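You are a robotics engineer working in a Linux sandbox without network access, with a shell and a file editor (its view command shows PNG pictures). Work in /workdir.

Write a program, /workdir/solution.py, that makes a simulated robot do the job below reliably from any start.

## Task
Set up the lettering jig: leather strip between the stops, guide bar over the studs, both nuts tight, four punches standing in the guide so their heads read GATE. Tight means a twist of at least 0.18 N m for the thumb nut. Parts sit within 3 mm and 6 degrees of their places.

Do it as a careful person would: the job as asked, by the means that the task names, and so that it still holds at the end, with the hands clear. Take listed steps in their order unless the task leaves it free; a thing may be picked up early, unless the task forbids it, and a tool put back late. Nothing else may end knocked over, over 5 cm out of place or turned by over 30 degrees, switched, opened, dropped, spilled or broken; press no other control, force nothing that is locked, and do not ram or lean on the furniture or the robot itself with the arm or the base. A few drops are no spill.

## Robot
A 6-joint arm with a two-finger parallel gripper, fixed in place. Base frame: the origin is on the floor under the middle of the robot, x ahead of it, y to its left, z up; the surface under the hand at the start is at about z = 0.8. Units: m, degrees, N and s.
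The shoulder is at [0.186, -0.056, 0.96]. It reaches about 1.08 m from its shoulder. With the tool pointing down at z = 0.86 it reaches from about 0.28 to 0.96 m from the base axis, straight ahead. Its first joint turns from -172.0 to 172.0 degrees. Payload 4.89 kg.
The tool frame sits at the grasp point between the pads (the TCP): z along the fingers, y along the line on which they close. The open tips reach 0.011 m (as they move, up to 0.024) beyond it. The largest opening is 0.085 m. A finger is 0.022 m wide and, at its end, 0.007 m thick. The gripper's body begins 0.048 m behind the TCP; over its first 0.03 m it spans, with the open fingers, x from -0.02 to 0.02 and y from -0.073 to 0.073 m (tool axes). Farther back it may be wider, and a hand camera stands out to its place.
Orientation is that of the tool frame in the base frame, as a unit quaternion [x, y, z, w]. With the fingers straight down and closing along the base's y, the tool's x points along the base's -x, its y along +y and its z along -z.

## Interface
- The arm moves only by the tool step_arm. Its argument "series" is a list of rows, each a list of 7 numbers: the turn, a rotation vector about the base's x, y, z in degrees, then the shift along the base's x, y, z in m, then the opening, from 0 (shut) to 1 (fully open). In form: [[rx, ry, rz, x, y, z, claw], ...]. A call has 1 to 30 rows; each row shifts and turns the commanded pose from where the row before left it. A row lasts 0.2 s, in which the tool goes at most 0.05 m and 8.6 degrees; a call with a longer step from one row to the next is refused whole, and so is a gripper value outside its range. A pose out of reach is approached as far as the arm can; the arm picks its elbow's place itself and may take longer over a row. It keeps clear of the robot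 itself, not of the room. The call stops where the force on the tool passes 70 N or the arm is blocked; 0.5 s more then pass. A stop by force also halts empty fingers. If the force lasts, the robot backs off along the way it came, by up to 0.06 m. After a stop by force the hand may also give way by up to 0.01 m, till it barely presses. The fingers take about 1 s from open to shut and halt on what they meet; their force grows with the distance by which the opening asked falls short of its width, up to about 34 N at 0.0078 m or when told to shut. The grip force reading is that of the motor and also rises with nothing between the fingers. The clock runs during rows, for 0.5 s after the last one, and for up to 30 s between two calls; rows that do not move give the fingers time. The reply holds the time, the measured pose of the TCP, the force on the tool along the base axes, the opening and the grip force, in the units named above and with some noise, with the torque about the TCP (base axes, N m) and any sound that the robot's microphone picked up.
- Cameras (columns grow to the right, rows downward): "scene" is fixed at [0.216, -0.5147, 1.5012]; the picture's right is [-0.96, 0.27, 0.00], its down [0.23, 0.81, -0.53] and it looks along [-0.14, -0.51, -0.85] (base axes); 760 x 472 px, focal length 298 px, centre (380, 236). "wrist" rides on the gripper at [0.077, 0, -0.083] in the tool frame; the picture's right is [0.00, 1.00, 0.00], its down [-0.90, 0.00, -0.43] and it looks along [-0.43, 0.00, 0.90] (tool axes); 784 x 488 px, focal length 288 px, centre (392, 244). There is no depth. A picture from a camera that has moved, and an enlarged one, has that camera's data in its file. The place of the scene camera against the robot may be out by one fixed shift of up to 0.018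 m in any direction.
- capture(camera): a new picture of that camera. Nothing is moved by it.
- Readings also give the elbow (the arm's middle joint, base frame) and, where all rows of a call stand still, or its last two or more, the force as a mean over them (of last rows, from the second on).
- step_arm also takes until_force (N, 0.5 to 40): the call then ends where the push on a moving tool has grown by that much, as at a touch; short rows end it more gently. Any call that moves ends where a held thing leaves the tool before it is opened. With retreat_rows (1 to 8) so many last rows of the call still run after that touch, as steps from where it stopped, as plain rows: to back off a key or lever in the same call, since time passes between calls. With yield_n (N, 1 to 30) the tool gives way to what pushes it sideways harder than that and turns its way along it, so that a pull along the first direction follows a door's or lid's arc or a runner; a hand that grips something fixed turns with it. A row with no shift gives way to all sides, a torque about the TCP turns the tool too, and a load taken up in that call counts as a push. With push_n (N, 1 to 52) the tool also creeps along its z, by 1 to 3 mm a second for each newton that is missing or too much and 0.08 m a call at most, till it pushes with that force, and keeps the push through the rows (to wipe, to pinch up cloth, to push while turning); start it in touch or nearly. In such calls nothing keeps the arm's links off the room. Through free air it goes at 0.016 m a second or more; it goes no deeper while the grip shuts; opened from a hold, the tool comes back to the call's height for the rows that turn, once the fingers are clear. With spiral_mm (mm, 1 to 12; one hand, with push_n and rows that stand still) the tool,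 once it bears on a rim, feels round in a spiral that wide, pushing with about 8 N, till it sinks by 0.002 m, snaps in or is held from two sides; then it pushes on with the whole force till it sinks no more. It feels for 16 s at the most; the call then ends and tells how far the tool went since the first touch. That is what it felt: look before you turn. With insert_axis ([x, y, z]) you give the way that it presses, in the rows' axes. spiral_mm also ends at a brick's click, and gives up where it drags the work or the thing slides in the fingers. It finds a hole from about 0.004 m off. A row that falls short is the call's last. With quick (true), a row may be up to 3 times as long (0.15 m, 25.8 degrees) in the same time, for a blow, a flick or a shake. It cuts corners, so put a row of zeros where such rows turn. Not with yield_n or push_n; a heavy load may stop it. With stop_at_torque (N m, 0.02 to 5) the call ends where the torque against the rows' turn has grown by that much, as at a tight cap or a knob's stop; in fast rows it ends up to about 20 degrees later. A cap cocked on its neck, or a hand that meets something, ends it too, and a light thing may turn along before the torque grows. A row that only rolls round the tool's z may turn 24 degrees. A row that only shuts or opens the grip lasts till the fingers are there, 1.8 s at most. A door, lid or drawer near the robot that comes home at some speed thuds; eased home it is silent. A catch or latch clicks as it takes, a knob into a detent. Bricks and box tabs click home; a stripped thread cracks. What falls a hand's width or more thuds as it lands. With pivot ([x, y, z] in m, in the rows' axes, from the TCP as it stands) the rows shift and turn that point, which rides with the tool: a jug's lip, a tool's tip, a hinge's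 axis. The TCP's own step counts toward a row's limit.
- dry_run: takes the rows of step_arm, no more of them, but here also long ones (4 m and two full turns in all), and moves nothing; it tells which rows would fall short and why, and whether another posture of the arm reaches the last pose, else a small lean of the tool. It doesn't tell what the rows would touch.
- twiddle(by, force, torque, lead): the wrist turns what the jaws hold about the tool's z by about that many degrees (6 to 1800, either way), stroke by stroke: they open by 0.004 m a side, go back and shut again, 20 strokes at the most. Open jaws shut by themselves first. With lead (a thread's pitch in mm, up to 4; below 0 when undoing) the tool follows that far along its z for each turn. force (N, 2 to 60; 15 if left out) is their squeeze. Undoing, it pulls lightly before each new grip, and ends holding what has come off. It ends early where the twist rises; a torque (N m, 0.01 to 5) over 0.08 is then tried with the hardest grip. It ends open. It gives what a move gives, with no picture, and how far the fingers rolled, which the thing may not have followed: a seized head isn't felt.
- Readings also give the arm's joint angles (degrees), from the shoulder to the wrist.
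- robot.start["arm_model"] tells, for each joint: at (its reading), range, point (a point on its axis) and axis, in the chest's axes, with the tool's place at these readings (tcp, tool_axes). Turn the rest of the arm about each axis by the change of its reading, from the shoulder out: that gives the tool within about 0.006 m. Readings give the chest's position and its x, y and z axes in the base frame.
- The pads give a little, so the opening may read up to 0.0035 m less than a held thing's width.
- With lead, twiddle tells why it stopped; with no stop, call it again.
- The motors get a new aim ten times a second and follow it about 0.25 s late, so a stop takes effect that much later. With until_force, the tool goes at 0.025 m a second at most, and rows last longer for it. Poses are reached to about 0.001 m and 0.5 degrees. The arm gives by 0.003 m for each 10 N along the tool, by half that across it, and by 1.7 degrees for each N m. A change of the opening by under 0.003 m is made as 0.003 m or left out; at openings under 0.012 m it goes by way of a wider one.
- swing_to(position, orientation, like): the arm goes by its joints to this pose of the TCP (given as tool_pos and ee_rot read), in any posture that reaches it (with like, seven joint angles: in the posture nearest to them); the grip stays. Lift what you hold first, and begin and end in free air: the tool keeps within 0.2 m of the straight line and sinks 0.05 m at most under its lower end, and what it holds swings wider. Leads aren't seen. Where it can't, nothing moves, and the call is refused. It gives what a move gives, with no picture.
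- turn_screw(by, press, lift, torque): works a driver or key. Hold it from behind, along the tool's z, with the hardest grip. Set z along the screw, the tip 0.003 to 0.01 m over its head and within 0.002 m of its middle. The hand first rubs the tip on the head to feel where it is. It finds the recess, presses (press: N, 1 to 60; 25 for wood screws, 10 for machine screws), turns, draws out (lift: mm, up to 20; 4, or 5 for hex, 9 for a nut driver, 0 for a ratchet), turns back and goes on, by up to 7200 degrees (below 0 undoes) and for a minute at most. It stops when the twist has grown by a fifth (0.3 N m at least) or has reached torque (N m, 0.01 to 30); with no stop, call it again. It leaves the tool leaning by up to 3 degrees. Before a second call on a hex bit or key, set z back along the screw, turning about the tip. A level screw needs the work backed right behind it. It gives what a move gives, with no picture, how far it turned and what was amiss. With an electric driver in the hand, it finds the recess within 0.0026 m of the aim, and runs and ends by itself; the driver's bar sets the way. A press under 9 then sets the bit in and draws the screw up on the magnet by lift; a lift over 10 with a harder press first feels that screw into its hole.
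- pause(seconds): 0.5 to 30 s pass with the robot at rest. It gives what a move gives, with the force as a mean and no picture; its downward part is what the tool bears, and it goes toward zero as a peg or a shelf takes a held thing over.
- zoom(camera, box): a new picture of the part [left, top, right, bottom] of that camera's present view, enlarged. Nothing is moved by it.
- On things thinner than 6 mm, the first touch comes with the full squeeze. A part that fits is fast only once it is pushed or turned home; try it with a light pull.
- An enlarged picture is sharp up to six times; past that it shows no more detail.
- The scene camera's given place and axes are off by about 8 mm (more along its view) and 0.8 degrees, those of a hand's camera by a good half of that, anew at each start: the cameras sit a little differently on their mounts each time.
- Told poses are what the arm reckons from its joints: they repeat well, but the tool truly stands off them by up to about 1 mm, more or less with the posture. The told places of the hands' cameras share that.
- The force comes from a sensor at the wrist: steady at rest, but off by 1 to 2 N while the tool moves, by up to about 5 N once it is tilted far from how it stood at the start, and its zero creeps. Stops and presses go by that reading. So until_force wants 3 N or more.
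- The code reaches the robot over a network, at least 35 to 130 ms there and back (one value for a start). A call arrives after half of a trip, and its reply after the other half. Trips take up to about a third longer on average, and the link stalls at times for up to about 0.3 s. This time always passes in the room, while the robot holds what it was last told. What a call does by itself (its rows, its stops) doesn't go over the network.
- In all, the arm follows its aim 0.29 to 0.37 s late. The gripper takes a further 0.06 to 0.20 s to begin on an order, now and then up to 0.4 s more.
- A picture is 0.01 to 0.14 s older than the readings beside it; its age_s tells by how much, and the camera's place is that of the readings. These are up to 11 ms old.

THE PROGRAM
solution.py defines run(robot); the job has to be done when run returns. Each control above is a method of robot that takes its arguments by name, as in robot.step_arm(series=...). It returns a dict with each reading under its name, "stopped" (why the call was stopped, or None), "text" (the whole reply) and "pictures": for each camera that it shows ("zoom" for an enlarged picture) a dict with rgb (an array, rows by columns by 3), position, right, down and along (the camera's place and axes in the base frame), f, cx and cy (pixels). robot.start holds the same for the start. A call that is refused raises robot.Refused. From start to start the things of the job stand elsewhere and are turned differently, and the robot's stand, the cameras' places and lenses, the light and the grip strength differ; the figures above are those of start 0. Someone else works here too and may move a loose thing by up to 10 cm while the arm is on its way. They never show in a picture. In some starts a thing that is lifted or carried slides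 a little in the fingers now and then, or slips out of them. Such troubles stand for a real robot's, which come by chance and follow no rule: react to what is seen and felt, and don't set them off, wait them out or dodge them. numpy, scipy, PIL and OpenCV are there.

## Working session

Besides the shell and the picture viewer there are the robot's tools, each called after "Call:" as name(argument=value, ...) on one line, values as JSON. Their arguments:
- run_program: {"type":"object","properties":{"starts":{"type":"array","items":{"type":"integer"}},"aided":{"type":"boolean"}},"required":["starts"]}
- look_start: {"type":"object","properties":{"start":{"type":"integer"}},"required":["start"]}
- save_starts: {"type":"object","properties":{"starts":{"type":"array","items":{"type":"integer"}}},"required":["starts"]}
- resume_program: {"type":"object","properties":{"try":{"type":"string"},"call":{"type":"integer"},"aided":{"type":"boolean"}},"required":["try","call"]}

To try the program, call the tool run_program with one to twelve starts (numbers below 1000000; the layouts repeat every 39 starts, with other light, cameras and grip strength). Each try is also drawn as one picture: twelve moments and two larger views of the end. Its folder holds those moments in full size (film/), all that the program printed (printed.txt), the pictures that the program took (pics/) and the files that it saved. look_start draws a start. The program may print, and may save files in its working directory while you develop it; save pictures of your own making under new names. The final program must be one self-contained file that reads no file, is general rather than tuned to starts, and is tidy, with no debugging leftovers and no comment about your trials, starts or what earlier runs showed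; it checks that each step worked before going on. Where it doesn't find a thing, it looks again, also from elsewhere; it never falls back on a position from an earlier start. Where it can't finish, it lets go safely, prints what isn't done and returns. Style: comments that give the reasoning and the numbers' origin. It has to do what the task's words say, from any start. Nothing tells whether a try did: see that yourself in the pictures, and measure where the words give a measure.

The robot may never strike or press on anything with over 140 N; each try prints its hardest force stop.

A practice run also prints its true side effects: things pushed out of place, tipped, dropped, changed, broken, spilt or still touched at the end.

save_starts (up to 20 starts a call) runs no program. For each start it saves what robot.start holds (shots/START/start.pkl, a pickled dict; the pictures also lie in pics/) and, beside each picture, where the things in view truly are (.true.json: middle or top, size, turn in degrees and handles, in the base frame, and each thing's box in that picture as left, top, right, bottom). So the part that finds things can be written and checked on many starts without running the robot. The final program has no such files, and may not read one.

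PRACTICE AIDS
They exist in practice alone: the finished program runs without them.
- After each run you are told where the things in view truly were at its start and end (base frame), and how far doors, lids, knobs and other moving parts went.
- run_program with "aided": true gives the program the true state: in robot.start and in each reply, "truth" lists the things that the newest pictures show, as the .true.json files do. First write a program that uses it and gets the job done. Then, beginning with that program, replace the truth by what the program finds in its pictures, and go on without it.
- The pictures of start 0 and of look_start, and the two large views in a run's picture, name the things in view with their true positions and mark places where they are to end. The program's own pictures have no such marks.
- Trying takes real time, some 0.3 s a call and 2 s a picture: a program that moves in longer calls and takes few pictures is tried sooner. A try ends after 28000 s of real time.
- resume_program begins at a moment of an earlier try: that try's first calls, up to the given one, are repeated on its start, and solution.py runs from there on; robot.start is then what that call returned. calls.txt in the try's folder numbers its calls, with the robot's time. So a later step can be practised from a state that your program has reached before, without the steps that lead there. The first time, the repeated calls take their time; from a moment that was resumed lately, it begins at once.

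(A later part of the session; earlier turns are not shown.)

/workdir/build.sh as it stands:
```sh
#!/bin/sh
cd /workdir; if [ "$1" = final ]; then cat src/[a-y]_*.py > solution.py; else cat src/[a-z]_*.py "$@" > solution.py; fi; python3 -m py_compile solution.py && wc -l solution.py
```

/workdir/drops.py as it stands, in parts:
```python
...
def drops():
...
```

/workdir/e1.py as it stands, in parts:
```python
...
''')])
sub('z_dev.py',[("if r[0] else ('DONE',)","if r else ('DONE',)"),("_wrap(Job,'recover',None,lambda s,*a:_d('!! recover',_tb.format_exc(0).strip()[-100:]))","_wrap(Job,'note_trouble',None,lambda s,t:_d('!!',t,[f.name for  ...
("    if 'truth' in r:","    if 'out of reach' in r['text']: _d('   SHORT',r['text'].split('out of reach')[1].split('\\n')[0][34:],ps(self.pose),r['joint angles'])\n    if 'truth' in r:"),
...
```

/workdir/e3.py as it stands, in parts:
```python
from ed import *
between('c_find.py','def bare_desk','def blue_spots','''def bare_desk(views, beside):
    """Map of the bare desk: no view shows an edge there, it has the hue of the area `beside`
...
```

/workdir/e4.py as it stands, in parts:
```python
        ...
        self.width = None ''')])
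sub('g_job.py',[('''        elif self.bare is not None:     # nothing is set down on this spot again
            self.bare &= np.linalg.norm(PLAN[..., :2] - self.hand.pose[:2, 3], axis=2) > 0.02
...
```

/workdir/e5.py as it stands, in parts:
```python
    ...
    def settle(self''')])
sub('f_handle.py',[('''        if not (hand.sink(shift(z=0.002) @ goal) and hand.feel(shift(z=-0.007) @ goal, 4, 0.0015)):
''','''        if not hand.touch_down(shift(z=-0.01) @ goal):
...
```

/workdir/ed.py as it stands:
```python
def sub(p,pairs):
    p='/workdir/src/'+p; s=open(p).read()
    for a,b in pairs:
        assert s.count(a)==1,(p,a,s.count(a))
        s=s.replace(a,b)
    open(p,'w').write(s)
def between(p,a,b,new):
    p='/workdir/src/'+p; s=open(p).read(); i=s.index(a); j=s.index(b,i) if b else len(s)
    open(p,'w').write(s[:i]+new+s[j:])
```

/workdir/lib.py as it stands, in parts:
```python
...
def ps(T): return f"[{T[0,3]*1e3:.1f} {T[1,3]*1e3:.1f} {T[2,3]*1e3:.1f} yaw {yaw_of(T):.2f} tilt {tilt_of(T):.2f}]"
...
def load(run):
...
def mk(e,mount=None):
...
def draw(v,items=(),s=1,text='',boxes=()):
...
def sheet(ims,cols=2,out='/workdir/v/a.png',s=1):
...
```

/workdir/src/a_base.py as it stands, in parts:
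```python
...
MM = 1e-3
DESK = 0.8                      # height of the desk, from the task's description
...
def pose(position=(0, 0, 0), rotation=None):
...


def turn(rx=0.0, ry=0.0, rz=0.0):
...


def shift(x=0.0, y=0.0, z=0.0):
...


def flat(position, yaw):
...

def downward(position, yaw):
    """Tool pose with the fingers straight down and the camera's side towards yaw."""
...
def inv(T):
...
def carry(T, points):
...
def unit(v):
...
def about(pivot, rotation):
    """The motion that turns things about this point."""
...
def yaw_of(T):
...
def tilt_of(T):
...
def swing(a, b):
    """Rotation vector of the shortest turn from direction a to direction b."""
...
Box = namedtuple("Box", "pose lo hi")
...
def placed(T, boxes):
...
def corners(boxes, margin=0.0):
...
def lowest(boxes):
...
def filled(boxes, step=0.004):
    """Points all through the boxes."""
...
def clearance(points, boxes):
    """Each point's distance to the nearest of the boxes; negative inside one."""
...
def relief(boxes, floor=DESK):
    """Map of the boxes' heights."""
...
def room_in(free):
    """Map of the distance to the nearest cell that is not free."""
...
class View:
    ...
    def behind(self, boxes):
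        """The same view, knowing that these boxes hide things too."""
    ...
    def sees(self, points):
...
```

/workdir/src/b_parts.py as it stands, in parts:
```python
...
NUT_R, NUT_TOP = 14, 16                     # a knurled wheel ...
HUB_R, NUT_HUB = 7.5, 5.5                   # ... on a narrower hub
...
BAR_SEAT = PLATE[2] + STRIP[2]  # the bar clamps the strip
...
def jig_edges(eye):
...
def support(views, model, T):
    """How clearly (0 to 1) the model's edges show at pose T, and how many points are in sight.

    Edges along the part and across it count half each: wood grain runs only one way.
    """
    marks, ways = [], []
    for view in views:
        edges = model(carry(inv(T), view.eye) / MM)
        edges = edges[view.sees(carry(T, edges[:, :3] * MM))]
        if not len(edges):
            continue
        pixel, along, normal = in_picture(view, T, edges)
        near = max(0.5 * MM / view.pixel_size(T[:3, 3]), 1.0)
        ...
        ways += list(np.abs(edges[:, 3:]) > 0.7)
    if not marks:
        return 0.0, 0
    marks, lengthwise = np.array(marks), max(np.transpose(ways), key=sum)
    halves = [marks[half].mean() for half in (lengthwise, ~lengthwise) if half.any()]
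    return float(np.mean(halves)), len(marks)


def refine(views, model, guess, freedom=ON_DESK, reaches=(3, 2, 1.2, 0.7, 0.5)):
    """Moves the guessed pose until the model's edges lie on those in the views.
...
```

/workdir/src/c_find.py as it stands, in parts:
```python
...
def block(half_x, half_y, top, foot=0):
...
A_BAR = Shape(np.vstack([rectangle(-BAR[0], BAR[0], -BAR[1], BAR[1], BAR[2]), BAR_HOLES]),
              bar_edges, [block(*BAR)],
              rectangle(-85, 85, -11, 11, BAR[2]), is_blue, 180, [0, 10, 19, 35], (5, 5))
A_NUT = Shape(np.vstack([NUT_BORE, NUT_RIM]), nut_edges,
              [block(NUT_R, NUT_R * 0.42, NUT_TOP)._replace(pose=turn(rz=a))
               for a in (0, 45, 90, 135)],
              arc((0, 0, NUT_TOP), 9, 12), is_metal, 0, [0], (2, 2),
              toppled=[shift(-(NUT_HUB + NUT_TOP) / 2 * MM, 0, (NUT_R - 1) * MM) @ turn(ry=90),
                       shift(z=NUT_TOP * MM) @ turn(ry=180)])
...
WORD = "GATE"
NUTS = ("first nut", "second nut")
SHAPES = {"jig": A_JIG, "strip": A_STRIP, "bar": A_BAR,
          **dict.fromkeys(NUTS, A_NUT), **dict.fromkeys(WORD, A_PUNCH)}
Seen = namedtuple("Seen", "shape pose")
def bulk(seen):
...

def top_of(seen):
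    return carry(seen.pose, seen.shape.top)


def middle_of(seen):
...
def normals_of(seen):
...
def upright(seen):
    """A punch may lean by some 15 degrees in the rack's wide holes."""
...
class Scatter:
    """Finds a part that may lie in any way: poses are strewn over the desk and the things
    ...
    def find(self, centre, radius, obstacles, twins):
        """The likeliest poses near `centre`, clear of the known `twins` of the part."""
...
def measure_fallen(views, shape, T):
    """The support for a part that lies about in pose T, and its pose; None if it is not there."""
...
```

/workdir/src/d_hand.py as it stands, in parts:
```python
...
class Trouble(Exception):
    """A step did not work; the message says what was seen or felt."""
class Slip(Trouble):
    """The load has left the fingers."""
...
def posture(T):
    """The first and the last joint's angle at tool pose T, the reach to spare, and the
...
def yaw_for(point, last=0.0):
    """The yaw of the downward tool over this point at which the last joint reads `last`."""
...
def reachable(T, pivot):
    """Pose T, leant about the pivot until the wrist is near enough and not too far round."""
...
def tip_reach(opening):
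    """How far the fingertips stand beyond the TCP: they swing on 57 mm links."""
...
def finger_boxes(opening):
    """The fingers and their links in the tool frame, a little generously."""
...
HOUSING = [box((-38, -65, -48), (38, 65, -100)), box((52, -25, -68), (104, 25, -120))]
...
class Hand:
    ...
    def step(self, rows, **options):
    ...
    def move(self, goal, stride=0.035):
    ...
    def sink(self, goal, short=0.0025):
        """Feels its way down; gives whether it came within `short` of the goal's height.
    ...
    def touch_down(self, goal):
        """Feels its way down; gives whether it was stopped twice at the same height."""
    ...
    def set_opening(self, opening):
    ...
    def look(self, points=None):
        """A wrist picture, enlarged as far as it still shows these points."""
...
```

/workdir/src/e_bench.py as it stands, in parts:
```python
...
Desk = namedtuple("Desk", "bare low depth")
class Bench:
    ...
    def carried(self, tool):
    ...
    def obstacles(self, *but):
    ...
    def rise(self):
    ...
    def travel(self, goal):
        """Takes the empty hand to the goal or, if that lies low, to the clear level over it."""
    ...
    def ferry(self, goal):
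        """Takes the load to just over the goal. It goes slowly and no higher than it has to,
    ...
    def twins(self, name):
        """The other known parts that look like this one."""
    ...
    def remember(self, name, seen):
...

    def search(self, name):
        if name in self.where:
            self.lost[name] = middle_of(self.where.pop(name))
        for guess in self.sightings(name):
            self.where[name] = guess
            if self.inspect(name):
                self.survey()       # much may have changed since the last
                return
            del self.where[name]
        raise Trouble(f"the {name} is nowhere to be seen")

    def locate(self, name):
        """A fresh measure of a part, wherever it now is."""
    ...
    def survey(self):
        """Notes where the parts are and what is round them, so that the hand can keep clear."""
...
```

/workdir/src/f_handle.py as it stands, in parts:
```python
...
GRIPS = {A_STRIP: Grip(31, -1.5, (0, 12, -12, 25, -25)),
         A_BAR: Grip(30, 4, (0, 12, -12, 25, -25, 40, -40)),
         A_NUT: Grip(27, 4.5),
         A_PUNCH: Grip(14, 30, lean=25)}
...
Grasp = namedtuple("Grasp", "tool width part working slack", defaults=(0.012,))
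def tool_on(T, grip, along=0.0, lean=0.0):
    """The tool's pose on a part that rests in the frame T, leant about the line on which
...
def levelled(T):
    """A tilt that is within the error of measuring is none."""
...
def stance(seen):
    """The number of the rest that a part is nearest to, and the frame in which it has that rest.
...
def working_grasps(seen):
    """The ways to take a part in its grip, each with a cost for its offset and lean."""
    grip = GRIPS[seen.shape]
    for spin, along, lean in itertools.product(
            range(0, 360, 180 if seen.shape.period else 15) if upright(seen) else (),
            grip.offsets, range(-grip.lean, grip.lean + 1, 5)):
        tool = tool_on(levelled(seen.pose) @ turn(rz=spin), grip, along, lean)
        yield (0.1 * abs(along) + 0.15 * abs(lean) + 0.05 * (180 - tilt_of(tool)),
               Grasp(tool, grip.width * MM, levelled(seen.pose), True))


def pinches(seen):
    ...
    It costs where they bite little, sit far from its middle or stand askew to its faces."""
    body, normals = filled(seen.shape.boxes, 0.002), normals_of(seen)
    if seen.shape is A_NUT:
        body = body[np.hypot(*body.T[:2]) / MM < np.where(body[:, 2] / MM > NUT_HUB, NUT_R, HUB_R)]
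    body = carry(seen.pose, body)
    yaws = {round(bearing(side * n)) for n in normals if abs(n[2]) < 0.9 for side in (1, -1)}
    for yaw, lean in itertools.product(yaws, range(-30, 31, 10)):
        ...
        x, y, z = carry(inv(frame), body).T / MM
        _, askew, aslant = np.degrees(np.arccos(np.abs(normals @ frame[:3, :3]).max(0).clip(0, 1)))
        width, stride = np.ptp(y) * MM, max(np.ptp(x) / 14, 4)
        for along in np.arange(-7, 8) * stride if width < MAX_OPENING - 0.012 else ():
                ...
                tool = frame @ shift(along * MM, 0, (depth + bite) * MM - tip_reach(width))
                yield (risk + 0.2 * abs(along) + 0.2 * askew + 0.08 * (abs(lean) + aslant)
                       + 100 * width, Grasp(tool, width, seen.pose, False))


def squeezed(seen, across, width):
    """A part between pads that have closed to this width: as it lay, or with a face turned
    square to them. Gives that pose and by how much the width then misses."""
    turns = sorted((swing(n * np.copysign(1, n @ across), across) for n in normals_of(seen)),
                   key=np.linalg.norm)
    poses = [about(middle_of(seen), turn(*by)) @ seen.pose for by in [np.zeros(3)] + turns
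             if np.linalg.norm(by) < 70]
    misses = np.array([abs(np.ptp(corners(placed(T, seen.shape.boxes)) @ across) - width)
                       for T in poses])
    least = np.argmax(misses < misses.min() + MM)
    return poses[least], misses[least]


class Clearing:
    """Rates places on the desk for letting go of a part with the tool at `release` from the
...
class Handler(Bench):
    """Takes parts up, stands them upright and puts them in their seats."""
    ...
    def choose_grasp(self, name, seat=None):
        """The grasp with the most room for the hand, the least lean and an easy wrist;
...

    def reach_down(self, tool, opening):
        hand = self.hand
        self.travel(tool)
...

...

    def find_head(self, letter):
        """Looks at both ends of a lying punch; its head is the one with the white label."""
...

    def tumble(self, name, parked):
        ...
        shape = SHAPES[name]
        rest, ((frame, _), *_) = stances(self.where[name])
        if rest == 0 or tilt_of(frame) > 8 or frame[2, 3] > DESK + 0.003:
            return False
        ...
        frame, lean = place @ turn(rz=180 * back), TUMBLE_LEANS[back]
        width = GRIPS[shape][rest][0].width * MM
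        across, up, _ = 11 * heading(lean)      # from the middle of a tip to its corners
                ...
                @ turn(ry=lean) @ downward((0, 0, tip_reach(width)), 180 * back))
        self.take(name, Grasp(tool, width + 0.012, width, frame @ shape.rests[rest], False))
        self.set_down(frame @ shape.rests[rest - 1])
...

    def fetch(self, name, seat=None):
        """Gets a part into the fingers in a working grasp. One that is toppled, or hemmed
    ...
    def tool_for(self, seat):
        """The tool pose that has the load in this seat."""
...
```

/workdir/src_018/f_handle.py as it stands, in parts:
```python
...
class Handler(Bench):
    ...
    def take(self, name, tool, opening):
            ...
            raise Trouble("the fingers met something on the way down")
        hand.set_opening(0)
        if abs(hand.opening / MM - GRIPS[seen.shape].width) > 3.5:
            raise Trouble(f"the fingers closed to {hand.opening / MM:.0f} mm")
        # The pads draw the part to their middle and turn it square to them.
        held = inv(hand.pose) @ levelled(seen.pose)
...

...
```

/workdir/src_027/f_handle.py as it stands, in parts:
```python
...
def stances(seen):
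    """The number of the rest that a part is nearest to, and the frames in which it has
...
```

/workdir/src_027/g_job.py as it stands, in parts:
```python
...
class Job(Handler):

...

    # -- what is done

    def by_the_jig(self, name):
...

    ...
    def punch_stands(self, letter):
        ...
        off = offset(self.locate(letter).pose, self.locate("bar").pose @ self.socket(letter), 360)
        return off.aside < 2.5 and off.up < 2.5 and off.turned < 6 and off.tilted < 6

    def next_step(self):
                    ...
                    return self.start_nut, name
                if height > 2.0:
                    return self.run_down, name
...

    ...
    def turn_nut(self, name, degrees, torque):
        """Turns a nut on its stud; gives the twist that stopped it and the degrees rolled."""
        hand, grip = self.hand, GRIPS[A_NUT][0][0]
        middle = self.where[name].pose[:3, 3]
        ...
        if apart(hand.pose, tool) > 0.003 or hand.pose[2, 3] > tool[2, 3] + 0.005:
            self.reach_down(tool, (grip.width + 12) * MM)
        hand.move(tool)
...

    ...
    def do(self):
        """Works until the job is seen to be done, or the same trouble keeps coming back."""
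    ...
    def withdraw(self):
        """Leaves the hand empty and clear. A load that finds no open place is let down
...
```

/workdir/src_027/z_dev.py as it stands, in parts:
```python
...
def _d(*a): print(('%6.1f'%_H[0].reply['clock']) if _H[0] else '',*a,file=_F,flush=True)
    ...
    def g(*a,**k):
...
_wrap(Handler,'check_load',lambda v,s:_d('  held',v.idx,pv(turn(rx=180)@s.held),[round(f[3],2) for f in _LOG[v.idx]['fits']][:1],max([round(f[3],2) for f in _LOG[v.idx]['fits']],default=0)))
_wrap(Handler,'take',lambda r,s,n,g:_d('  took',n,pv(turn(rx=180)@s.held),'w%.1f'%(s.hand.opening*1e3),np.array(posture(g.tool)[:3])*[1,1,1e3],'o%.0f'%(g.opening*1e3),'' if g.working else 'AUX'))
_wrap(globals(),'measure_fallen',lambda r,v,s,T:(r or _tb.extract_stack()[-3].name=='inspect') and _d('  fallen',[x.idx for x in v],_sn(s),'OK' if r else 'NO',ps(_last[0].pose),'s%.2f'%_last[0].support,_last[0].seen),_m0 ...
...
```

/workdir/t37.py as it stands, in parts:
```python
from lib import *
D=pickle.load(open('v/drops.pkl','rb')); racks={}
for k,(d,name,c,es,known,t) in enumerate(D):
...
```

```bash
cd /workdir && rm -f _e.py; grep -c "def pinches" src/f_handle.py && cat > /tmp/e.py <<'E'
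from ed import *
sub('f_handle.py',[('''    grip = GRIPS[seen.shape]
    for spin, along, lean in itertools.product(
            range(0, 360, 180 if seen.shape.period else 15) if upright(seen) else (),
            grip.offsets, range(-grip.lean, grip.lean + 1, 5)):
        tool = tool_on(levelled(seen.pose) @ turn(rz=spin), grip, along, lean)
        yield (0.1 * abs(along) + 0.15 * abs(lean) + 0.05 * (180 - tilt_of(tool)),
               Grasp(tool, grip.width * MM, levelled(seen.pose), True))
''','''    grip, T, is_round = GRIPS[seen.shape], levelled(seen.pose), not seen.shape.period
    for spin, along, lean in itertools.product(
            range(0, 360, 15 if is_round else 180) if upright(seen) else (),
            grip.offsets, range(-grip.lean, grip.lean + 1, 5)):
        tool = tool_on(T @ turn(rz=spin), grip, along, lean)
        yield (0.1 * abs(along) + 0.15 * abs(lean) + 0.05 * (180 - tilt_of(tool)),
               Grasp(tool, grip.width * MM, T @ turn(rz=spin * is_round), True))
''')])
between('f_handle.py','    def reach_down','    def find_head','''    def reach_down(self, name, tool, opening):
        hand = self.hand
        self.travel(tool)
        hand.set_opening(opening)
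        if not hand.sink(tool):
            for pad in finger_boxes(opening)[::3]:      # it is under one of them
                tip = hand.pose @ shift(0, (pad.lo[1] + pad.hi[1]) / 2, pad.hi[2])
                column = block(10, 3, 0, -80)._replace(pose=flat(tip[:3, 3], yaw_of(tip)))
                self.bumps.append((middle_of(self.where[name]), column))
            raise Trouble("the fingers met something on the way down")

    def take(self, name, grasp):
        hand, seen = self.hand, Seen(SHAPES[name], grasp.part)
        self.fresh -= {name, "jig"}
        self.reach_down(name, grasp.tool, grasp.width + grasp.slack)
        # Asking for 8 mm less than the width gives the full squeeze.
        hand.set_opening(grasp.width - 0.009 if grasp.working and grasp.width > 0.021 else 0)
        part, miss = squeezed(seen, grasp.tool[:3, 1], hand.opening)
        if miss > 0.003:
            width = hand.opening
            hand.set_opening(grasp.width + grasp.slack)
            raise Trouble(f"the fingers closed to {width / MM:.0f} mm")
        # The pads draw the part to their middle.
        x, _, z = carry(inv(hand.pose), grasp.tool[:3, 3])
        self.load, self.width = name, hand.opening
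        self.held = shift(x, 0, z) @ inv(grasp.tool) @ (grasp.part if grasp.working else part)
        self.taken.add(name)

    def let_go(self):
        hand = self.hand
        self.where[self.load], self.load = self.carried(hand.pose), None
        hand.set_opening(self.width + 0.009)
        if abs(hand.pose[2, 1]) > 0.1:      # one finger is under the part, and is drawn out
            hand.move(hand.aim @ shift(z=-0.03), 0.005)
        self.rise()

    def check_load(self):
        """Measures the load again, as it may have slid; gives the picture. The pads leave
        it free only to shift along them and to turn about the line between them."""
        hand = self.hand
        if hand.opening < 0.002:
            raise Slip("a part slipped out of the fingers")
        seen = self.carried(hand.pose)
        view = hand.look(corners(bulk(seen), 0.025))
        views = [view.behind(self.obstacles(*SHAPES))]
        freedom = (np.array([(0.5, 3, 0.5), (3, 0.5, 2)]) @ np.abs(self.held[:3, :3])).ravel()
        pads = carry(hand.pose, [0, 0, tip_reach(hand.opening) - 0.01])
        best = refine(views, seen.shape.body, seen.pose, freedom)
        for enough, sways in ((0.8, (0, -6, 6, -14, 14)), (0.68, range(-80, 81, 10))):
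            for sway, x, z in itertools.product(sways if best.support < enough else (),
                                                (0, -5, 5), (0, 4, 9)):
                slid = about(pads, turn(*(sway * hand.pose[:3, 1]))) @ seen.pose
                slid = pose(hand.pose[:3, :3] @ [x * MM, 0, z * MM]) @ slid
                fit = refine(views, seen.shape.body, slid, freedom)
                if fit.support > best.support + 0.03:
                    best = fit
        if best.support > 0.66:
            self.held = inv(hand.pose) @ best.pose
        return view

    # -- setting parts down and standing them up

    def clearing(self, name, seen, release=None):
        return Clearing(seen, release, self.obstacles(name) + self.shunned, self.desk)

    def set_down(self, seat):
        """Puts the load on the desk, in this pose; lets go only once the desk bears it."""
        hand = self.hand
        self.ferry(seat @ inv(self.held))
        self.check_load()
        goal = self.lowered(seat @ inv(self.held))
        hand.move(shift(z=0.025) @ goal, 0.01)
        if not hand.touch_down(shift(z=-0.012) @ goal):
            raise Trouble("the desk is not felt where it should be")
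        self.let_go()

    def lowered(self, tool):
        """The tool pose, righted as far as it takes to keep its housing off the desk,
        with the load or the fingertips on the desk. What tilt is left, the load's weight mends."""
        while True:
            foot = lowest(bulk(self.carried(tool)) + placed(tool, finger_boxes(self.width)[::3]))
            if lowest(placed(tool, HOUSING)) > foot + HOUSING_GAP:
                return shift(z=DESK - foot) @ tool
            back = 2 * unit(swing(tool[:3, 2], [0, 0, -1]))
            tool = about(middle_of(self.carried(tool)), turn(*back)) @ tool

    def let_down(self):
        """Puts the load on whatever is under it."""
        height = lowest(bulk(self.carried(self.hand.pose))) - DESK
        if self.hand.touch_down(shift(z=-height - 0.01) @ self.hand.aim):
            self.let_go()

    def park(self):
        """Puts the load down in the open, in the rest that it is nearest to."""
        seen = self.carried(self.hand.pose)
        _, frame = stance(seen)
        release = pose((0, 0, DESK)) @ inv(frame) @ self.hand.pose
        release = turn(rz=180 * (release[0, 0] < 0)) @ shift(z=-DESK) @ self.lowered(release)
        self.set_down(self.clearing(self.load, seen, release).best() @ release @ self.held)

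''')
sub('f_handle.py',[('''        rest, ((frame, _), *_) = stances(self.where[name])
''','''        rest, frame = stance(self.where[name])
'''),('GRIPS[shape][rest][0].width','GRIPS[shape].width'),
('Grasp(tool, width + 0.012, width, frame','Grasp(tool, width, frame')])
sub('g_job.py',[('GRIPS[A_NUT][0][0]','GRIPS[A_NUT]'),('self.reach_down(tool,','self.reach_down(name, tool,')])
sub('z_dev.py',[("'o%.0f'%(g.opening*1e3)","'%.0f+%.0f t%.0f'%(g.width*1e3,g.slack*1e3,180-tilt_of(g.tool))"),('GRIPS[A_NUT][0][0]','GRIPS[A_NUT]')])
E
python3 /tmp/e.py; cat > /tmp/t.py <<'E'
from lib import *
for w in (.004,.014,.027):
  for ax,angs in (('ry',(25,30,35,40,-45,-50,-55,-60)),('rx',(30,35,40,45,50))):
    print(w,ax,[(a,round(1e3*(lowest(placed(T,HOUSING))-lowest(placed(T,finger_boxes(w)[::3])))),round(1e3*(lowest(placed(T,finger_boxes(w+.009)))-lowest(placed(T,finger_boxes(w)[::3]))))) for a in angs for T in [turn(**{ax:a})@turn(rx=180)]])
E
python3 /tmp/t.py
```

```text
1
0.004 ry [(25, 46, 0), (30, 35, 0), (35, 24, 0), (40, 13, 0), (-45, 34, 0), (-50, 27, 0), (-55, 21, 0), (-60, 14, 0)]
0.004 rx [(30, 36, -2), (35, 29, -3), (40, 21, -3), (45, 13, -3), (50, 6, -3)]
0.014 ry [(25, 46, 0), (30, 35, 0), (35, 24, 0), (40, 13, 0), (-45, 34, 0), (-50, 27, 0), (-55, 21, 0), (-60, 14, 0)]
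0.014 rx [(30, 39, -2), (35, 32, -2), (40, 25, -3), (45, 17, -3), (50, 9, -3)]
0.027 ry [(25, 45, 1), (30, 34, 1), (35, 23, 1), (40, 12, 1), (-45, 33, 1), (-50, 27, 1), (-55, 21, 0), (-60, 14, 0)]
0.027 rx [(30, 42, -1), (35, 35, -2), (40, 28, -2), (45, 21, -3), (50, 14, -3)]
```

```bash
cd /workdir && cat > /tmp/e.py <<'E'
from ed import *
sub('c_find.py',[('''def top_of(seen):''','''def solid(seen):
    """Points all through a part, 2 mm apart; a nut's boxes are cut to its wheel and hub."""
    points = filled(seen.shape.boxes, 0.002)
    if seen.shape is A_NUT:
        x, y, z = points.T / MM
        points = points[np.hypot(x, y) < np.where(z > NUT_HUB, NUT_R, HUB_R)]
    return carry(seen.pose, points)


def top_of(seen):''')])
sub('f_handle.py',[('''    body, normals = filled(seen.shape.boxes, 0.002), normals_of(seen)
    if seen.shape is A_NUT:
        body = body[np.hypot(*body.T[:2]) / MM < np.where(body[:, 2] / MM > NUT_HUB, NUT_R, HUB_R)]
    body = carry(seen.pose, body)
''','''    body, normals = solid(seen), normals_of(seen)
'''),
('''    misses = np.array([abs(np.ptp(corners(placed(T, seen.shape.boxes)) @ across) - width)
                       for T in poses])
''','''    misses = np.abs([np.ptp(solid(Seen(seen.shape, T)) @ across) - width for T in poses])
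'''),
('''        # Asking for 8 mm less than the width gives the full squeeze.
        hand.set_opening(grasp.width - 0.009 if grasp.working and grasp.width > 0.021 else 0)
        part, miss = squeezed(seen, grasp.tool[:3, 1], hand.opening)
        if miss > 0.003:
''','''        hand.set_opening(0)
        part = squeezed(seen, grasp.tool[:3, 1], hand.opening)
        if part is None:
'''),
('''    square to them. Gives that pose and by how much the width then misses."""''','''    square to them. Gives that pose; None if it is not the part that they hold."""'''),
('''    least = np.argmax(misses < misses.min() + MM)
    return poses[least], misses[least]
''','''    return poses[np.argmax(misses < misses.min() + MM)] if misses.min() < 0.003 else None
'''),
('''        hand.set_opening(self.width + 0.009)
        if abs(hand.pose[2, 1]) > 0.1:      # one finger is under the part, and is drawn out
            hand.move(hand.aim @ shift(z=-0.03), 0.005)
''','''        aslant = abs(hand.pose[2, 1]) > 0.1
        if aslant:      # the lower finger needs room to open ...
            hand.move(shift(z=0.004) @ hand.aim)
        hand.set_opening(self.width + 0.009)
        if aslant:      # ... and is drawn out from under the part
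            hand.move(hand.aim @ shift(z=-0.03), 0.005)
'''),
('''        if hand.opening < 0.002:
            raise Slip("a part slipped out of the fingers")
        seen = self.carried(hand.pose)
''','''        if hand.opening < self.width - 0.003:
            part = squeezed(self.carried(hand.pose), hand.pose[:3, 1], hand.opening)
            if part is None:
                raise Slip("a part slipped out of the fingers")
            self.width, self.held = hand.opening, inv(hand.pose) @ part
        seen = self.carried(hand.pose)
'''),
('self.lowered(seat','self.grounded(seat'),('def lowered(self','def grounded(self'),('self.lowered(release','self.grounded(release'),
('''        """The tool pose, righted as far as it takes to keep its housing off the desk,
        with the load or the fingertips on the desk. What tilt is left, the load's weight mends."""''',
'''        """The tool pose with the load or the fingertips on the desk, righted as far as it
        takes to keep the housing 12 mm over that. The load's weight mends the tilt that is left."""'''),
('HOUSING_GAP','0.012')])
sub('g_job.py',[('if height > 2.0:','if height > 2.8:'),
('''        return off.aside < 2.5 and off.up < 2.5 and off.turned < 6 and off.tilted < 6
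''','''        # A label's height is seen to 2 mm only; but so deep in a socket, only the strip holds it.
        return off.aside < 2.5 and off.up < 4 and off.turned < 6 and off.tilted < 6
'''),
('''    # -- what is done
''','''    def search(self, name):
        """Under the nuts the bar can only be on the jig. Punches mirror its blue and hide it."""
        if name == "bar" and self.started and "jig" in self.where:
            self.remember("bar", Seen(A_BAR, self.locate("jig").pose @ shift(z=BAR_SEAT * MM)))
        else:
            super().search(name)

    # -- what is done
''')])
E
python3 /tmp/e.py; ./build.sh; cat > t45.py <<'E'
from lib import *
import time,sys
D=pickle.load(open('v/drops.pkl','rb')); prev={}; racks={}
cache=pickle.load(open('v/dropposes.pkl','rb')) if os.path.exists('v/dropposes.pkl') else {}
for k,(d,name,c,es,known,t) in enumerate(D):
    shape=SHAPES[name]
    b=Handler.__new__(Handler); b.load=None; b.bumps=[]
    b.rack=racks.setdefault(d,{l:known[l][1] for l in WORD if l in known})
    b.where={n:Seen(SHAPES[n],P) for n,(s,P) in known.items()}; b.where.update(prev.setdefault(d,{}))
    if k not in cache:
        views=[mk(e).behind(b.obstacles()) for e in es]
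        tw=[x for s in b.twins(name) for x in bulk(s)]
        fits=sorted(filter(None,[measure_fallen(views,shape,T) for T in Scatter(views,shape).find(c,0.1,b.obstacles(),tw)]),key=lambda f:-f[0])
        cache[k]=(fits[0][0],fits[0][1].pose) if fits else None; pickle.dump(cache,open('v/dropposes.pkl','wb'))
    if not cache[k]: print(k,name,'NONE'); continue
    s,seen=cache[k][0],Seen(shape,cache[k][1]); err=np.linalg.norm(middle_of(seen)-t['centre'])*1e3
    prev[d][name]=b.where[name]=seen; t1=time.time()
    g=b.choose_grasp(name); pts=carry(g.tool,filled(finger_boxes(g.width+g.slack)))
    m=carry(inv(g.tool),middle_of(seen))*1e3
    print(k,name[:3],'t%.0f z%.0f e%.1f'%(tilt_of(seen.pose),middle_of(seen)[2]*1e3-800,err),'| w%.0f+%.0f l%.0f clr%.0f x%.0f d%.0f'%(g.width*1e3,g.slack*1e3,180-tilt_of(g.tool),clearance(pts,b.obstacles(name)).min()*1e3,m[0],tip_reach(g.width)*1e3-m[2]),'W' if g.working else '','%.0fs'%(time.time()-t1),flush=True)
E
timeout 570 python3 t45.py
```

```text
2201 solution.py
0 str t1 z2 e1.3 | w31+12 l0 clr38 x-0 d3 W 0s
1 bar t1 z9 e0.8 | w30+12 l0 clr27 x0 d5 W 0s
2 fir t2 z8 e1.2 | w27+12 l0 clr56 x-0 d3 W 0s
3 sec t1 z8 e1.2 | w27+12 l0 clr14 x-0 d3 W 0s
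4 G t90 z8 e1.5 | w14+12 l0 clr6 x0 d5  0s
5 A t62 z21 e1.4 | w15+12 l0 clr5 x-4 d7  0s
6 T t90 z8 e1.6 | w15+12 l0 clr4 x0 d5  0s
7 E t89 z7 e0.6 | w15+12 l0 clr4 x-13 d4  0s
8 str t1 z2 e1.2 | w31+12 l0 clr18 x-0 d3 W 0s
9 bar t0 z10 e1.7 | w30+12 l0 clr42 x-0 d5 W 0s
10 fir t1 z9 e1.8 | w27+12 l0 clr4 x0 d3 W 0s
11 sec t1 z9 e1.9 | w27+12 l0 clr8 x0 d3 W 0s
12 G t0 z46 e1.5 | w14+12 l0 clr29 x-0 d1 W 0s
13 A t67 z20 e0.6 | w17+12 l0 clr3 x-22 d2  1s
14 T t90 z7 e1.6 | w14+12 l0 clr5 x13 d4  1s
15 E t0 z47 e2.1 | w14+12 l0 clr7 x-0 d1 W 0s
16 str t8 z3 e1.3 | w31+12 l8 clr6 x25 d3 W 0s
17 bar t0 z9 e0.9 | w30+12 l0 clr3 x-12 d5 W 0s
18 fir t2 z8 e0.6 | w27+12 l0 clr8 x-0 d3 W 0s
19 sec t171 z10 e1.2 | w26+12 l0 clr1 x-4 d2  15s
20 G t0 z51 e1.1 | w14+12 l0 clr18 x0 d1 W 0s
21 A t15 z37 e1.9 | w14+12 l15 clr6 x0 d1 W 0s
22 T t90 z7 e1.4 | w60+12 l0 clr0 x-4 d5  6s
23 E t15 z36 e1.0 | w14+12 l5 clr6 x3 d-2 W 0s
24 fir t2 z7 e1.6 | w27+12 l0 clr129 x0 d3 W 0s
25 sec t1 z8 e1.4 | w27+12 l0 clr4 x-0 d3 W 0s
26 G t90 z7 e1.6 | w14+12 l0 clr13 x0 d4  0s
27 A t0 z51 e1.6 | w14+12 l0 clr19 x0 d1 W 0s
28 T t91 z6 e2.4 | w60+12 l0 clr3 x-12 d8  2s
29 E t0 z35 e1.3 | w14+12 l0 clr14 x0 d-18  0s
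```

```bash
cd /workdir && cat > /tmp/t.py <<'E'
from lib import *
import time
D=pickle.load(open('v/drops.pkl','rb')); print(len(D)); cache=pickle.load(open('v/dropposes.pkl','rb'))
for k in (26,27,28,29): print(D[k][1],ps(cache[k][1]),cache[k][1][:3,2],np.array(posture(downward(cache[k][1][:3,3]+[0,0,.055],yaw_for(cache[k][1][:3,3])))[:3]))
def test(name,where):
    b=Handler.__new__(Handler); b.load=None; b.bumps=[]; b.rack={}; b.where={n:Seen(SHAPES[n],P) for n,P in where.items()}
    t=time.time(); g=b.choose_grasp(name); seen=b.where[name]; m=carry(inv(g.tool),middle_of(seen))*1e3
    print(name,ps(g.tool),g.width,g.slack,g.working,m,'tips z',lowest(placed(g.tool,finger_boxes(g.width))),'%.1fs'%(time.time()-t))
def best(run,i):
    L,_=load(run); return max(L[i]['fits'],key=lambda f:f[3])[2]
test('strip',dict(strip=best('027_start56',39),jig=best('027_start56',45)))
J=best('027_start57',139); r='027_start57'
test('E',{'E':best(r,133),'jig':J,'bar':best(r,147),'G':best(r,141),'A':best(r,143),'T':best(r,145),'first nut':J@shift(.074,0,.037)})
E
python3 /tmp/t.py
```

```text
30
G [647.9 -331.1 806.3 yaw 5.16 tilt 89.56] [ 0.89 -0.46  0.01] [-40.85   0.     0.24]
A [656.4 -228.9 819.8 yaw -72.63 tilt 0.17] [-0. -0.  1.] [-33.1    0.     0.27]
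T [537.4 -392.9 807.1 yaw 173.29 tilt 91.47] [-0.11 -0.99 -0.03] [-51.97   0.     0.29]
E [663.8 -265.8 804.3 yaw 20.00 tilt 0.49] [-0.01 -0.01  1.  ] [-35.48  -0.     0.25]
strip [275.4 528.7 822.3 yaw -143.00 tilt 180.00] 0.025034678395933097 0.012 False [-22.54   0.     9.79] tips z 0.7971784622400142 0.6s
E [703.3 -439.5 844.4 yaw 81.00 tilt 170.00] 0.0161187531103828 0.012 False [-4.    0.   17.59] tips z 0.8171860072075263 4.5s
```

```bash
cd /workdir && cat > x_d.py <<'E'

# practice harness: lets parts fall near the jig's edges, then the normal program has to recover
_ins=Handler.insert; _rng=[None]; _left={}; TMAX=1150
class _Over(Exception): pass
def _insert(self,base,place,entry):
    h=self.hand; name=self.load
    if _rng[0] is None:
        rng=_rng[0]=np.random.default_rng(int(abs(h.wide.f)*1e3)%100000)
        if rng.random()<0.45: _left.update(strip=5,bar=3)
        else: _left.update({'first nut':int(rng.random()<.5),'second nut':1,'A':int(rng.random()<.5),'T':1,'E':3})
    rng=_rng[0]
    if h.reply['clock']>TMAX: _left.clear()
    if _left.get(name,0)>0:
        _left[name]-=1; jig=self.where['jig'].pose
        goal=self.tool_for(self.where[base].pose@place); seen=self.carried(goal)
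        y=rng.uniform(.028,.045) if name in('strip','bar') else rng.uniform(0.008,.04)
        p=carry(jig,[rng.uniform(-.1,.1),y*rng.choice([-1,1]),0]); m=middle_of(seen)
        goal=reachable(shift(*(p-m)[:2])@about(m,turn(rz=rng.normal()*rng.choice([3,15,40])))@goal,goal[:3,3])
        self.ferry(goal)
        if name in NUTS or (name=='bar' and rng.random()<.6):
            h.move(about(h.aim[:3,3],turn(*(h.aim[:3,0]*rng.choice([-1,1])*rng.uniform(25,45))))@shift(z=.012)@h.aim)
        _d('DROP',name); h.grip=min(1,(self.width+.015)/.085); h.step([np.zeros(6)]); h.set_opening(.085); self.width=.076
        raise Slip('drop')
    _ins(self,base,place,entry)
    if not any(_left.values()): raise _Over
Handler.insert=_insert
def _skip(self,name): self.started.add(name)
_nh=Job.nut_height
Job.nut_height=lambda s,n:(None if _nh(s,n) is None else 0)
def _tight(s,_): s.tight=True; s.started|=set(NUTS)
Job.tighten=_tight
def _run(robot):
    job=Job(robot)
    try: job.do()
    except _Over: _d('== DONE test')
    job.withdraw()
E
./build.sh x_d.py; cat > dr.sh <<'E'
#!/bin/sh
# compact story of each drop
for d in /workdir/runs/$1_*; do echo "--- ${d##*start}"; python3 - $d <<'P'
import re,sys
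out='';last=None
for l in open(sys.argv[1]+'/dev.txt'):
    w=l.split()
    if 'DROP' in l: out+=f"\n{w[0]} {w[2]}:"
    elif ('fallen' in l or 'meas' in l) and ' OK ' in l: last=re.search(r' ([\d.]+) y\S+ t([\d.]+)\]',l)
    elif 'rummage' in l: out+=' r'
    elif '!!' in l and 'drop' not in l: out+=f" <{w[0]} {l.split('!! ')[1].split(' [')[0]}>"
    elif 'took' in l and out: out+=' '+(w[2] if w[2] not in out.split('\n')[-1] else '')+('p' if 'AUX' in l else 'W')+'('+re.search(r'T(\d+)',l.split(']')[-1])[1]+')'
    elif 'DONE' in l or 'Error' in l or 'SHORT' in l: out+=' '+' '.join(w)[:60]
print(out.strip())
P
done; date
E
chmod +x dr.sh; python3 - <<'E'
from ed import *
sub('z_dev.py',[("'%.0f+%.0f t%.0f'%(g.width*1e3,g.slack*1e3,180-tilt_of(g.tool))","'%.0f+%.0f l%.0f T%.0f'%(g.width*1e3,g.slack*1e3,180-tilt_of(g.tool),tilt_of(g.part))")])
E
./build.sh x_d.py
cat > t44.py <<'E'
from lib import *
import time
class Fake:
    class Refused(Exception): pass
    def __init__(s):
        s.start=pickle.load(open('shots/24/start.pkl','rb')); s.T=pose(s.start['tool_pos'],Rotation.from_quat(s.start['ee_rot']).as_matrix()); s.path=[]; s.w=.085
    def step_arm(s,series,until_force=None,**k):
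        st=None
        for r in series:
            assert np.linalg.norm(r[:3])<=8.6 and np.linalg.norm(r[3:6])<=.05,r
            if until_force and s.job.load and lowest(bulk(s.job.carried(s.T))+placed(s.T,finger_boxes(s.w)))<DESK-.003: st='touch';break
            s.T=pose(r[3:6])@about(s.T[:3,3],turn(*r[:3]))@s.T; s.path.append(s.T); s.w=max(r[6]*.085,s.width)
        return dict(tool_pos=s.T[:3,3],ee_rot=Rotation.from_matrix(s.T[:3,:3]).as_quat(),grip_width=s.w,stopped=st,text='')
for d in sorted(glob.glob('runs/025*'))[:2]:
    desk,_,where,rack=pickle.load(open(d+'/survey.pkl','rb')); bare,low=desk[:2]
    bare|=(room_in(relief(bulk(Seen(A_BAR,where['bar'])))<DESK+MM)<.025)&(desk[2]>.01); where['bar']=where['jig']@shift(z=.019); where['strip']=where['jig']@shift(z=.015)
    for name,R in (('first nut',turn(ry=170)),('A',turn(ry=40)),('bar',turn(rx=90)),('strip',turn(rx=50))):
        r=Fake(); job=r.job=Job(r); job.desk,job.rack=Desk(*desk),rack; job.where={k:Seen(SHAPES[k],T) for k,T in where.items()}
        job.locate=lambda n:job.where[n]; job.check_load=lambda:None; job.find_head=lambda n:None
        def take(n,g,f=job.take): r.width=g.width; f(n,g); print('  took',ps(g.tool),g.working)
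        def let_go(f=job.let_go):
            n=job.load; print('  let go',ps(r.T),ps(job.carried(r.T).pose)); f(); rest,fr=stance(job.where[n]); job.where[n]=Seen(SHAPES[n],flat((*fr[:2,3],DESK),yaw_of(fr))@SHAPES[n].rests[rest])
        job.take,job.let_go=take,let_go
        s=Seen(SHAPES[name],where['jig']@shift(y=.07)@turn(rz=10)@R); job.where[name]=Seen(s.shape,shift(z=DESK-lowest(bulk(s)))@s.pose)
        t=time.time(); job.fetch(name); print(d[-2:],name,'%.1fs'%(time.time()-t))
E
python3 t44.py
```

```text
2237 solution.py
2237 solution.py
  took [415.6 495.1 824.5 yaw -85.00 tilt 180.00] False
  let go [376.0 506.5 822.6 yaw -89.52 tilt 170.00] [376.0 504.0 816.6 yaw -90.00 tilt 180.00]
  took [376.0 493.0 827.3 yaw -90.00 tilt 145.00] False
  let go [378.7 525.2 825.5 yaw -72.10 tilt 127.64] [376.0 514.7 814.1 yaw 79.73 tilt 93.94]
  took [376.2 491.6 827.3 yaw -89.98 tilt 145.00] False
  let go [379.8 518.7 819.9 yaw -104.98 tilt 125.00] [376.2 504.9 795.9 yaw -89.98 tilt 0.00]
  took [376.2 504.9 828.8 yaw -134.98 tilt 180.00] True
10 first nut 1.1s
  took [412.3 535.1 865.1 yaw -85.00 tilt 150.00] False
  let go [375.8 544.6 827.2 yaw -88.86 tilt 114.00] [376.0 474.9 802.1 yaw 90.24 tilt 76.00]
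  took [376.0 524.5 824.3 yaw -90.01 tilt 125.00] False
  let go [376.0 488.4 844.5 yaw -90.01 tilt 145.00] [376.0 505.7 795.8 yaw 89.99 tilt 0.00]
  took [376.0 505.7 855.0 yaw -90.01 tilt 180.00] True
10 A 0.7s
  took [424.7 494.4 840.4 yaw -85.00 tilt 180.00] False
  let go [395.4 504.0 828.6 yaw 90.30 tilt 130.00] [381.8 504.0 805.4 yaw -90.00 tilt 40.00]
  took [381.8 504.0 828.1 yaw -90.00 tilt 180.00] True
10 bar 1.4s
  took [416.6 501.3 821.8 yaw -85.00 tilt 180.00] False
  let go [385.3 527.5 827.7 yaw -89.70 tilt 130.00] [392.0 520.0 820.2 yaw 90.00 tilt 0.00]
  took [392.0 520.0 822.5 yaw -90.00 tilt 180.00] True
10 strip 3.6s
  took [365.0 -532.4 824.6 yaw 178.00 tilt 180.00] False
  let go [362.5 -488.0 822.6 yaw 179.78 tilt 170.00] [360.0 -488.0 816.5 yaw 180.00 tilt 180.00]
  took [349.0 -488.0 827.3 yaw 180.00 tilt 145.00] False
  let go [381.2 -490.7 825.5 yaw -162.10 tilt 127.64] [370.7 -488.0 814.1 yaw -10.27 tilt 93.94]
  took [347.6 -488.2 827.3 yaw -179.98 tilt 145.00] False
  let go [374.7 -491.8 819.9 yaw 165.02 tilt 125.00] [360.9 -488.2 795.9 yaw -179.98 tilt 0.00]
  took [360.9 -488.2 828.8 yaw 105.02 tilt 180.00] True
24 first nut 1.0s
  took [405.2 -533.7 865.1 yaw 178.00 tilt 150.00] False
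  let go [399.2 -477.6 827.2 yaw -165.51 tilt 114.00] [331.9 -495.5 802.1 yaw 14.89 tilt 76.00]
  took [379.8 -482.7 824.3 yaw -165.00 tilt 125.00] False
  let go [344.9 -492.0 844.5 yaw -165.00 tilt 145.00] [361.7 -487.6 795.8 yaw 15.00 tilt 0.00]
  took [361.7 -487.6 855.0 yaw -165.00 tilt 180.00] True
24 A 1.8s
  took [363.3 -541.3 843.3 yaw 178.00 tilt 180.00] False
  let go [-12.8 -491.3 829.6 yaw 29.87 tilt 128.00] [-21.2 -476.8 805.0 yaw -150.00 tilt 38.00]
  took [-14.6 -473.0 830.1 yaw 30.00 tilt 160.00] False
  let go [14.7 -491.8 825.9 yaw -30.00 tilt 160.00] [8.0 -488.0 795.8 yaw 150.00 tilt 0.00]
  took [29.7 -500.5 828.1 yaw 150.00 tilt 180.00] True
24 bar 1.5s
  took [371.0 -534.1 821.9 yaw 178.00 tilt 180.00] False
  let go [78.7 -495.5 827.5 yaw 89.86 tilt 130.00] [72.0 -488.0 819.8 yaw -90.00 tilt 0.00]
  took [72.0 -488.0 822.5 yaw 90.00 tilt 180.00] True
24 strip 4.2s
```

```bash
cd /workdir && cat > /tmp/e.py <<'E'
from ed import *
sub('f_handle.py',[('''                   key=np.linalg.norm)
''','''                   key=np.linalg.norm)[:2 if seen.shape.period else 1]
'''),
('''    body, normals = solid(seen), normals_of(seen)
''','''    body, normals, (_, resting) = solid(seen), normals_of(seen), stance(seen)
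'''),
('''        _, askew, aslant = np.degrees(np.arccos(np.abs(normals @ frame[:3, :3]).max(0).clip(0, 1)))
''','''        askew = np.degrees(np.arccos(min(np.abs(normals @ frame[:3, 1]).max(), 1)))
        awkward = 0.2 * askew + 0.05 * abs(lean) + 0.1 * (180 - tilt_of(inv(resting) @ frame))
'''),
('''                yield (risk + 0.2 * abs(along) + 0.2 * askew + 0.08 * (abs(lean) + aslant)
                       + 100 * width, Grasp(tool, width, seen.pose, False))
''','''                yield (risk + awkward + 0.2 * abs(along) + 100 * width,
                       Grasp(tool, width, seen.pose, False))
'''),
('def grounded(self, tool):','def grounded(self, tool, lean=60):'),
('''        """The tool pose with the load or the fingertips on the desk, righted as far as it
        takes to keep the housing 12 mm over that. The load's weight mends the tilt that is left."""''',
'''        """The tool pose with the load or the fingertips on the desk, righted to this `lean` and
        until the housing is 12 mm clear. The load's weight mends what tilt that leaves."""'''),
('> foot + 0.012:','> foot + 0.012 and tilt_of(tool) > 180 - lean:'),
('''        release = pose((0, 0, DESK)) @ inv(frame) @ self.hand.pose
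        release = turn(rz=180 * (release[0, 0] < 0)) @ shift(z=-DESK) @ self.grounded(release)
''','''        # A bar on its side falls flat from 31 degrees on, so there is no need to lean far.
        release = shift(z=-DESK) @ self.grounded(inv(frame) @ self.hand.pose, 44)
        release = turn(rz=180 * (release[0, 0] < 0)) @ release
''')])
E
python3 /tmp/e.py; ./build.sh x_d.py; python3 t44.py | cut -c1-110 | head -32
```

```text
2239 solution.py
  took [415.6 495.1 824.5 yaw -85.00 tilt 180.00] False
  let go [376.0 506.5 822.6 yaw -89.52 tilt 170.00] [376.0 504.0 816.6 yaw -90.00 tilt 180.00]
  took [376.0 493.0 827.3 yaw -90.00 tilt 145.00] False
  let go [376.0 526.0 820.8 yaw -90.00 tilt 125.00] [376.0 514.8 809.8 yaw -40.19 tilt 90.00]
  took [376.0 490.7 827.3 yaw -90.00 tilt 145.00] False
  let go [376.0 518.3 819.9 yaw -90.00 tilt 125.00] [376.0 504.0 795.9 yaw -90.00 tilt 0.00]
  took [376.0 504.0 828.8 yaw -135.00 tilt 180.00] True
10 first nut 1.1s
  took [415.1 503.0 846.1 yaw -85.00 tilt 150.00] False
  let go [376.1 512.4 824.0 yaw -89.56 tilt 160.00] [376.0 474.0 804.0 yaw -152.78 tilt 90.00]
  took [376.0 522.8 824.3 yaw -90.00 tilt 125.00] False
  let go [376.0 486.7 844.5 yaw -90.00 tilt 145.00] [376.0 504.0 795.8 yaw 90.00 tilt 0.00]
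  took [376.0 504.0 855.0 yaw -90.00 tilt 180.00] True
10 A 0.7s
  took [424.7 494.4 840.4 yaw -85.00 tilt 180.00] False
  let go [358.4 504.0 831.1 yaw -89.66 tilt 136.00] [369.5 504.0 806.6 yaw 90.00 tilt 46.00]
  took [369.5 504.0 828.1 yaw -90.00 tilt 180.00] True
10 bar 0.5s
  took [416.6 501.3 821.8 yaw -85.00 tilt 180.00] False
  let go [386.2 527.5 828.2 yaw -89.65 tilt 138.00] [391.7 520.0 819.9 yaw 90.00 tilt 8.00]
  took [391.7 520.0 822.5 yaw -90.00 tilt 180.00] True
10 strip 4.0s
  took [365.0 -532.4 824.6 yaw 178.00 tilt 180.00] False
  let go [362.5 -488.0 822.6 yaw 179.78 tilt 170.00] [360.0 -488.0 816.5 yaw 180.00 tilt 180.00]
  took [349.0 -488.0 827.3 yaw 180.00 tilt 145.00] False
  let go [382.0 -488.0 820.8 yaw 180.00 tilt 125.00] [370.7 -488.0 809.8 yaw -176.15 tilt 90.00]
  took [346.7 -488.0 827.3 yaw 180.00 tilt 145.00] False
  let go [374.3 -488.0 819.9 yaw 180.00 tilt 125.00] [360.0 -488.0 795.9 yaw 180.00 tilt 0.00]
  took [360.0 -488.0 828.8 yaw 105.00 tilt 180.00] True
24 first nut 1.1s
  took [372.9 -532.6 846.2 yaw 178.00 tilt 150.00] False
  let go [384.1 -490.1 824.0 yaw 164.80 tilt 160.00] [347.0 -480.2 803.9 yaw -12.67 tilt 90.00]
```

```bash
cd /workdir && cat > /tmp/t.py <<'E'
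from lib import *
L,_=load('027_start59'); e=L[46]; v=mk(e); f=[f for f in e['fits'] if f[0]=='jig_edges'][0]; v.blockers=[Box(*b) for b in f[4]]; T=f[2]
E=jig_edges(carry(inv(T),v.eye)/MM); E=E[v.sees(carry(T,E[:,:3]*MM))]
for k in range(3):
    S=E[np.abs(E[:,3+k])>.7]; print(k,len(S),support([v],lambda _:S,T) if len(S) else '')
print(support([v.behind([])],jig_edges,T))
sheet([draw(v,[(jig_edges,T)],1.3)],1)
E
python3 /tmp/t.py
```

```text
0 63 (0.9751660227775574, 63)
1 3 (-0.2647838294506073, 3)
2 0 
(0.35519111156463623, 66)
```

View /workdir/v/a.png

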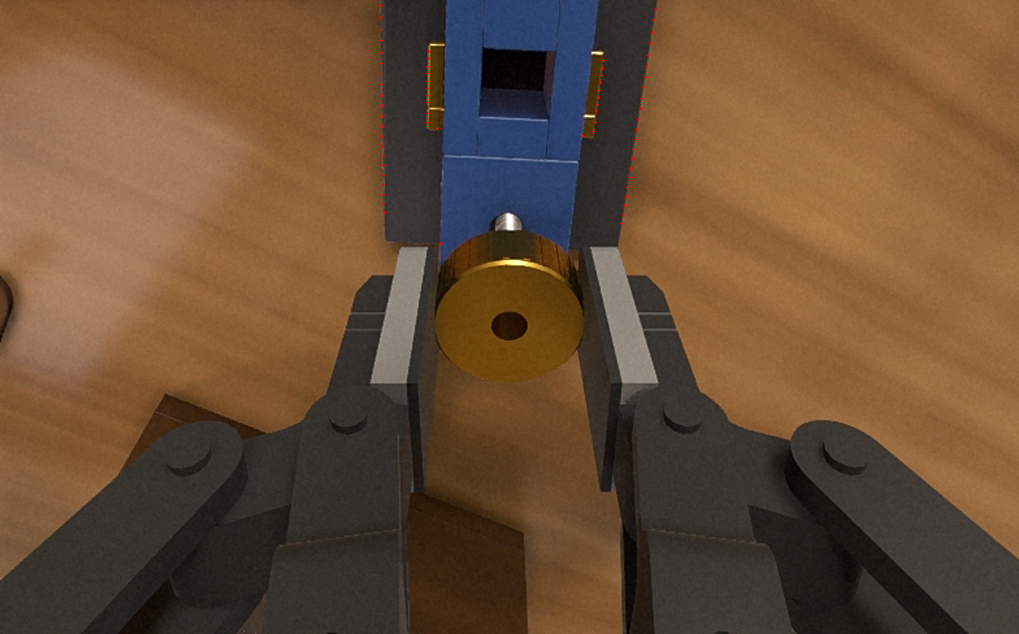

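```bash
cd /workdir && python3 - <<'E'
from ed import *
sub('b_parts.py',[('''    if not marks:
        return 0.0, 0
''','''    if len(marks) < 16:
        return 0.0, 0
'''),('if half.any()]','if half.sum() >= 8]')])
E
./build.sh x_d.py
```

```text
2239 solution.py
```

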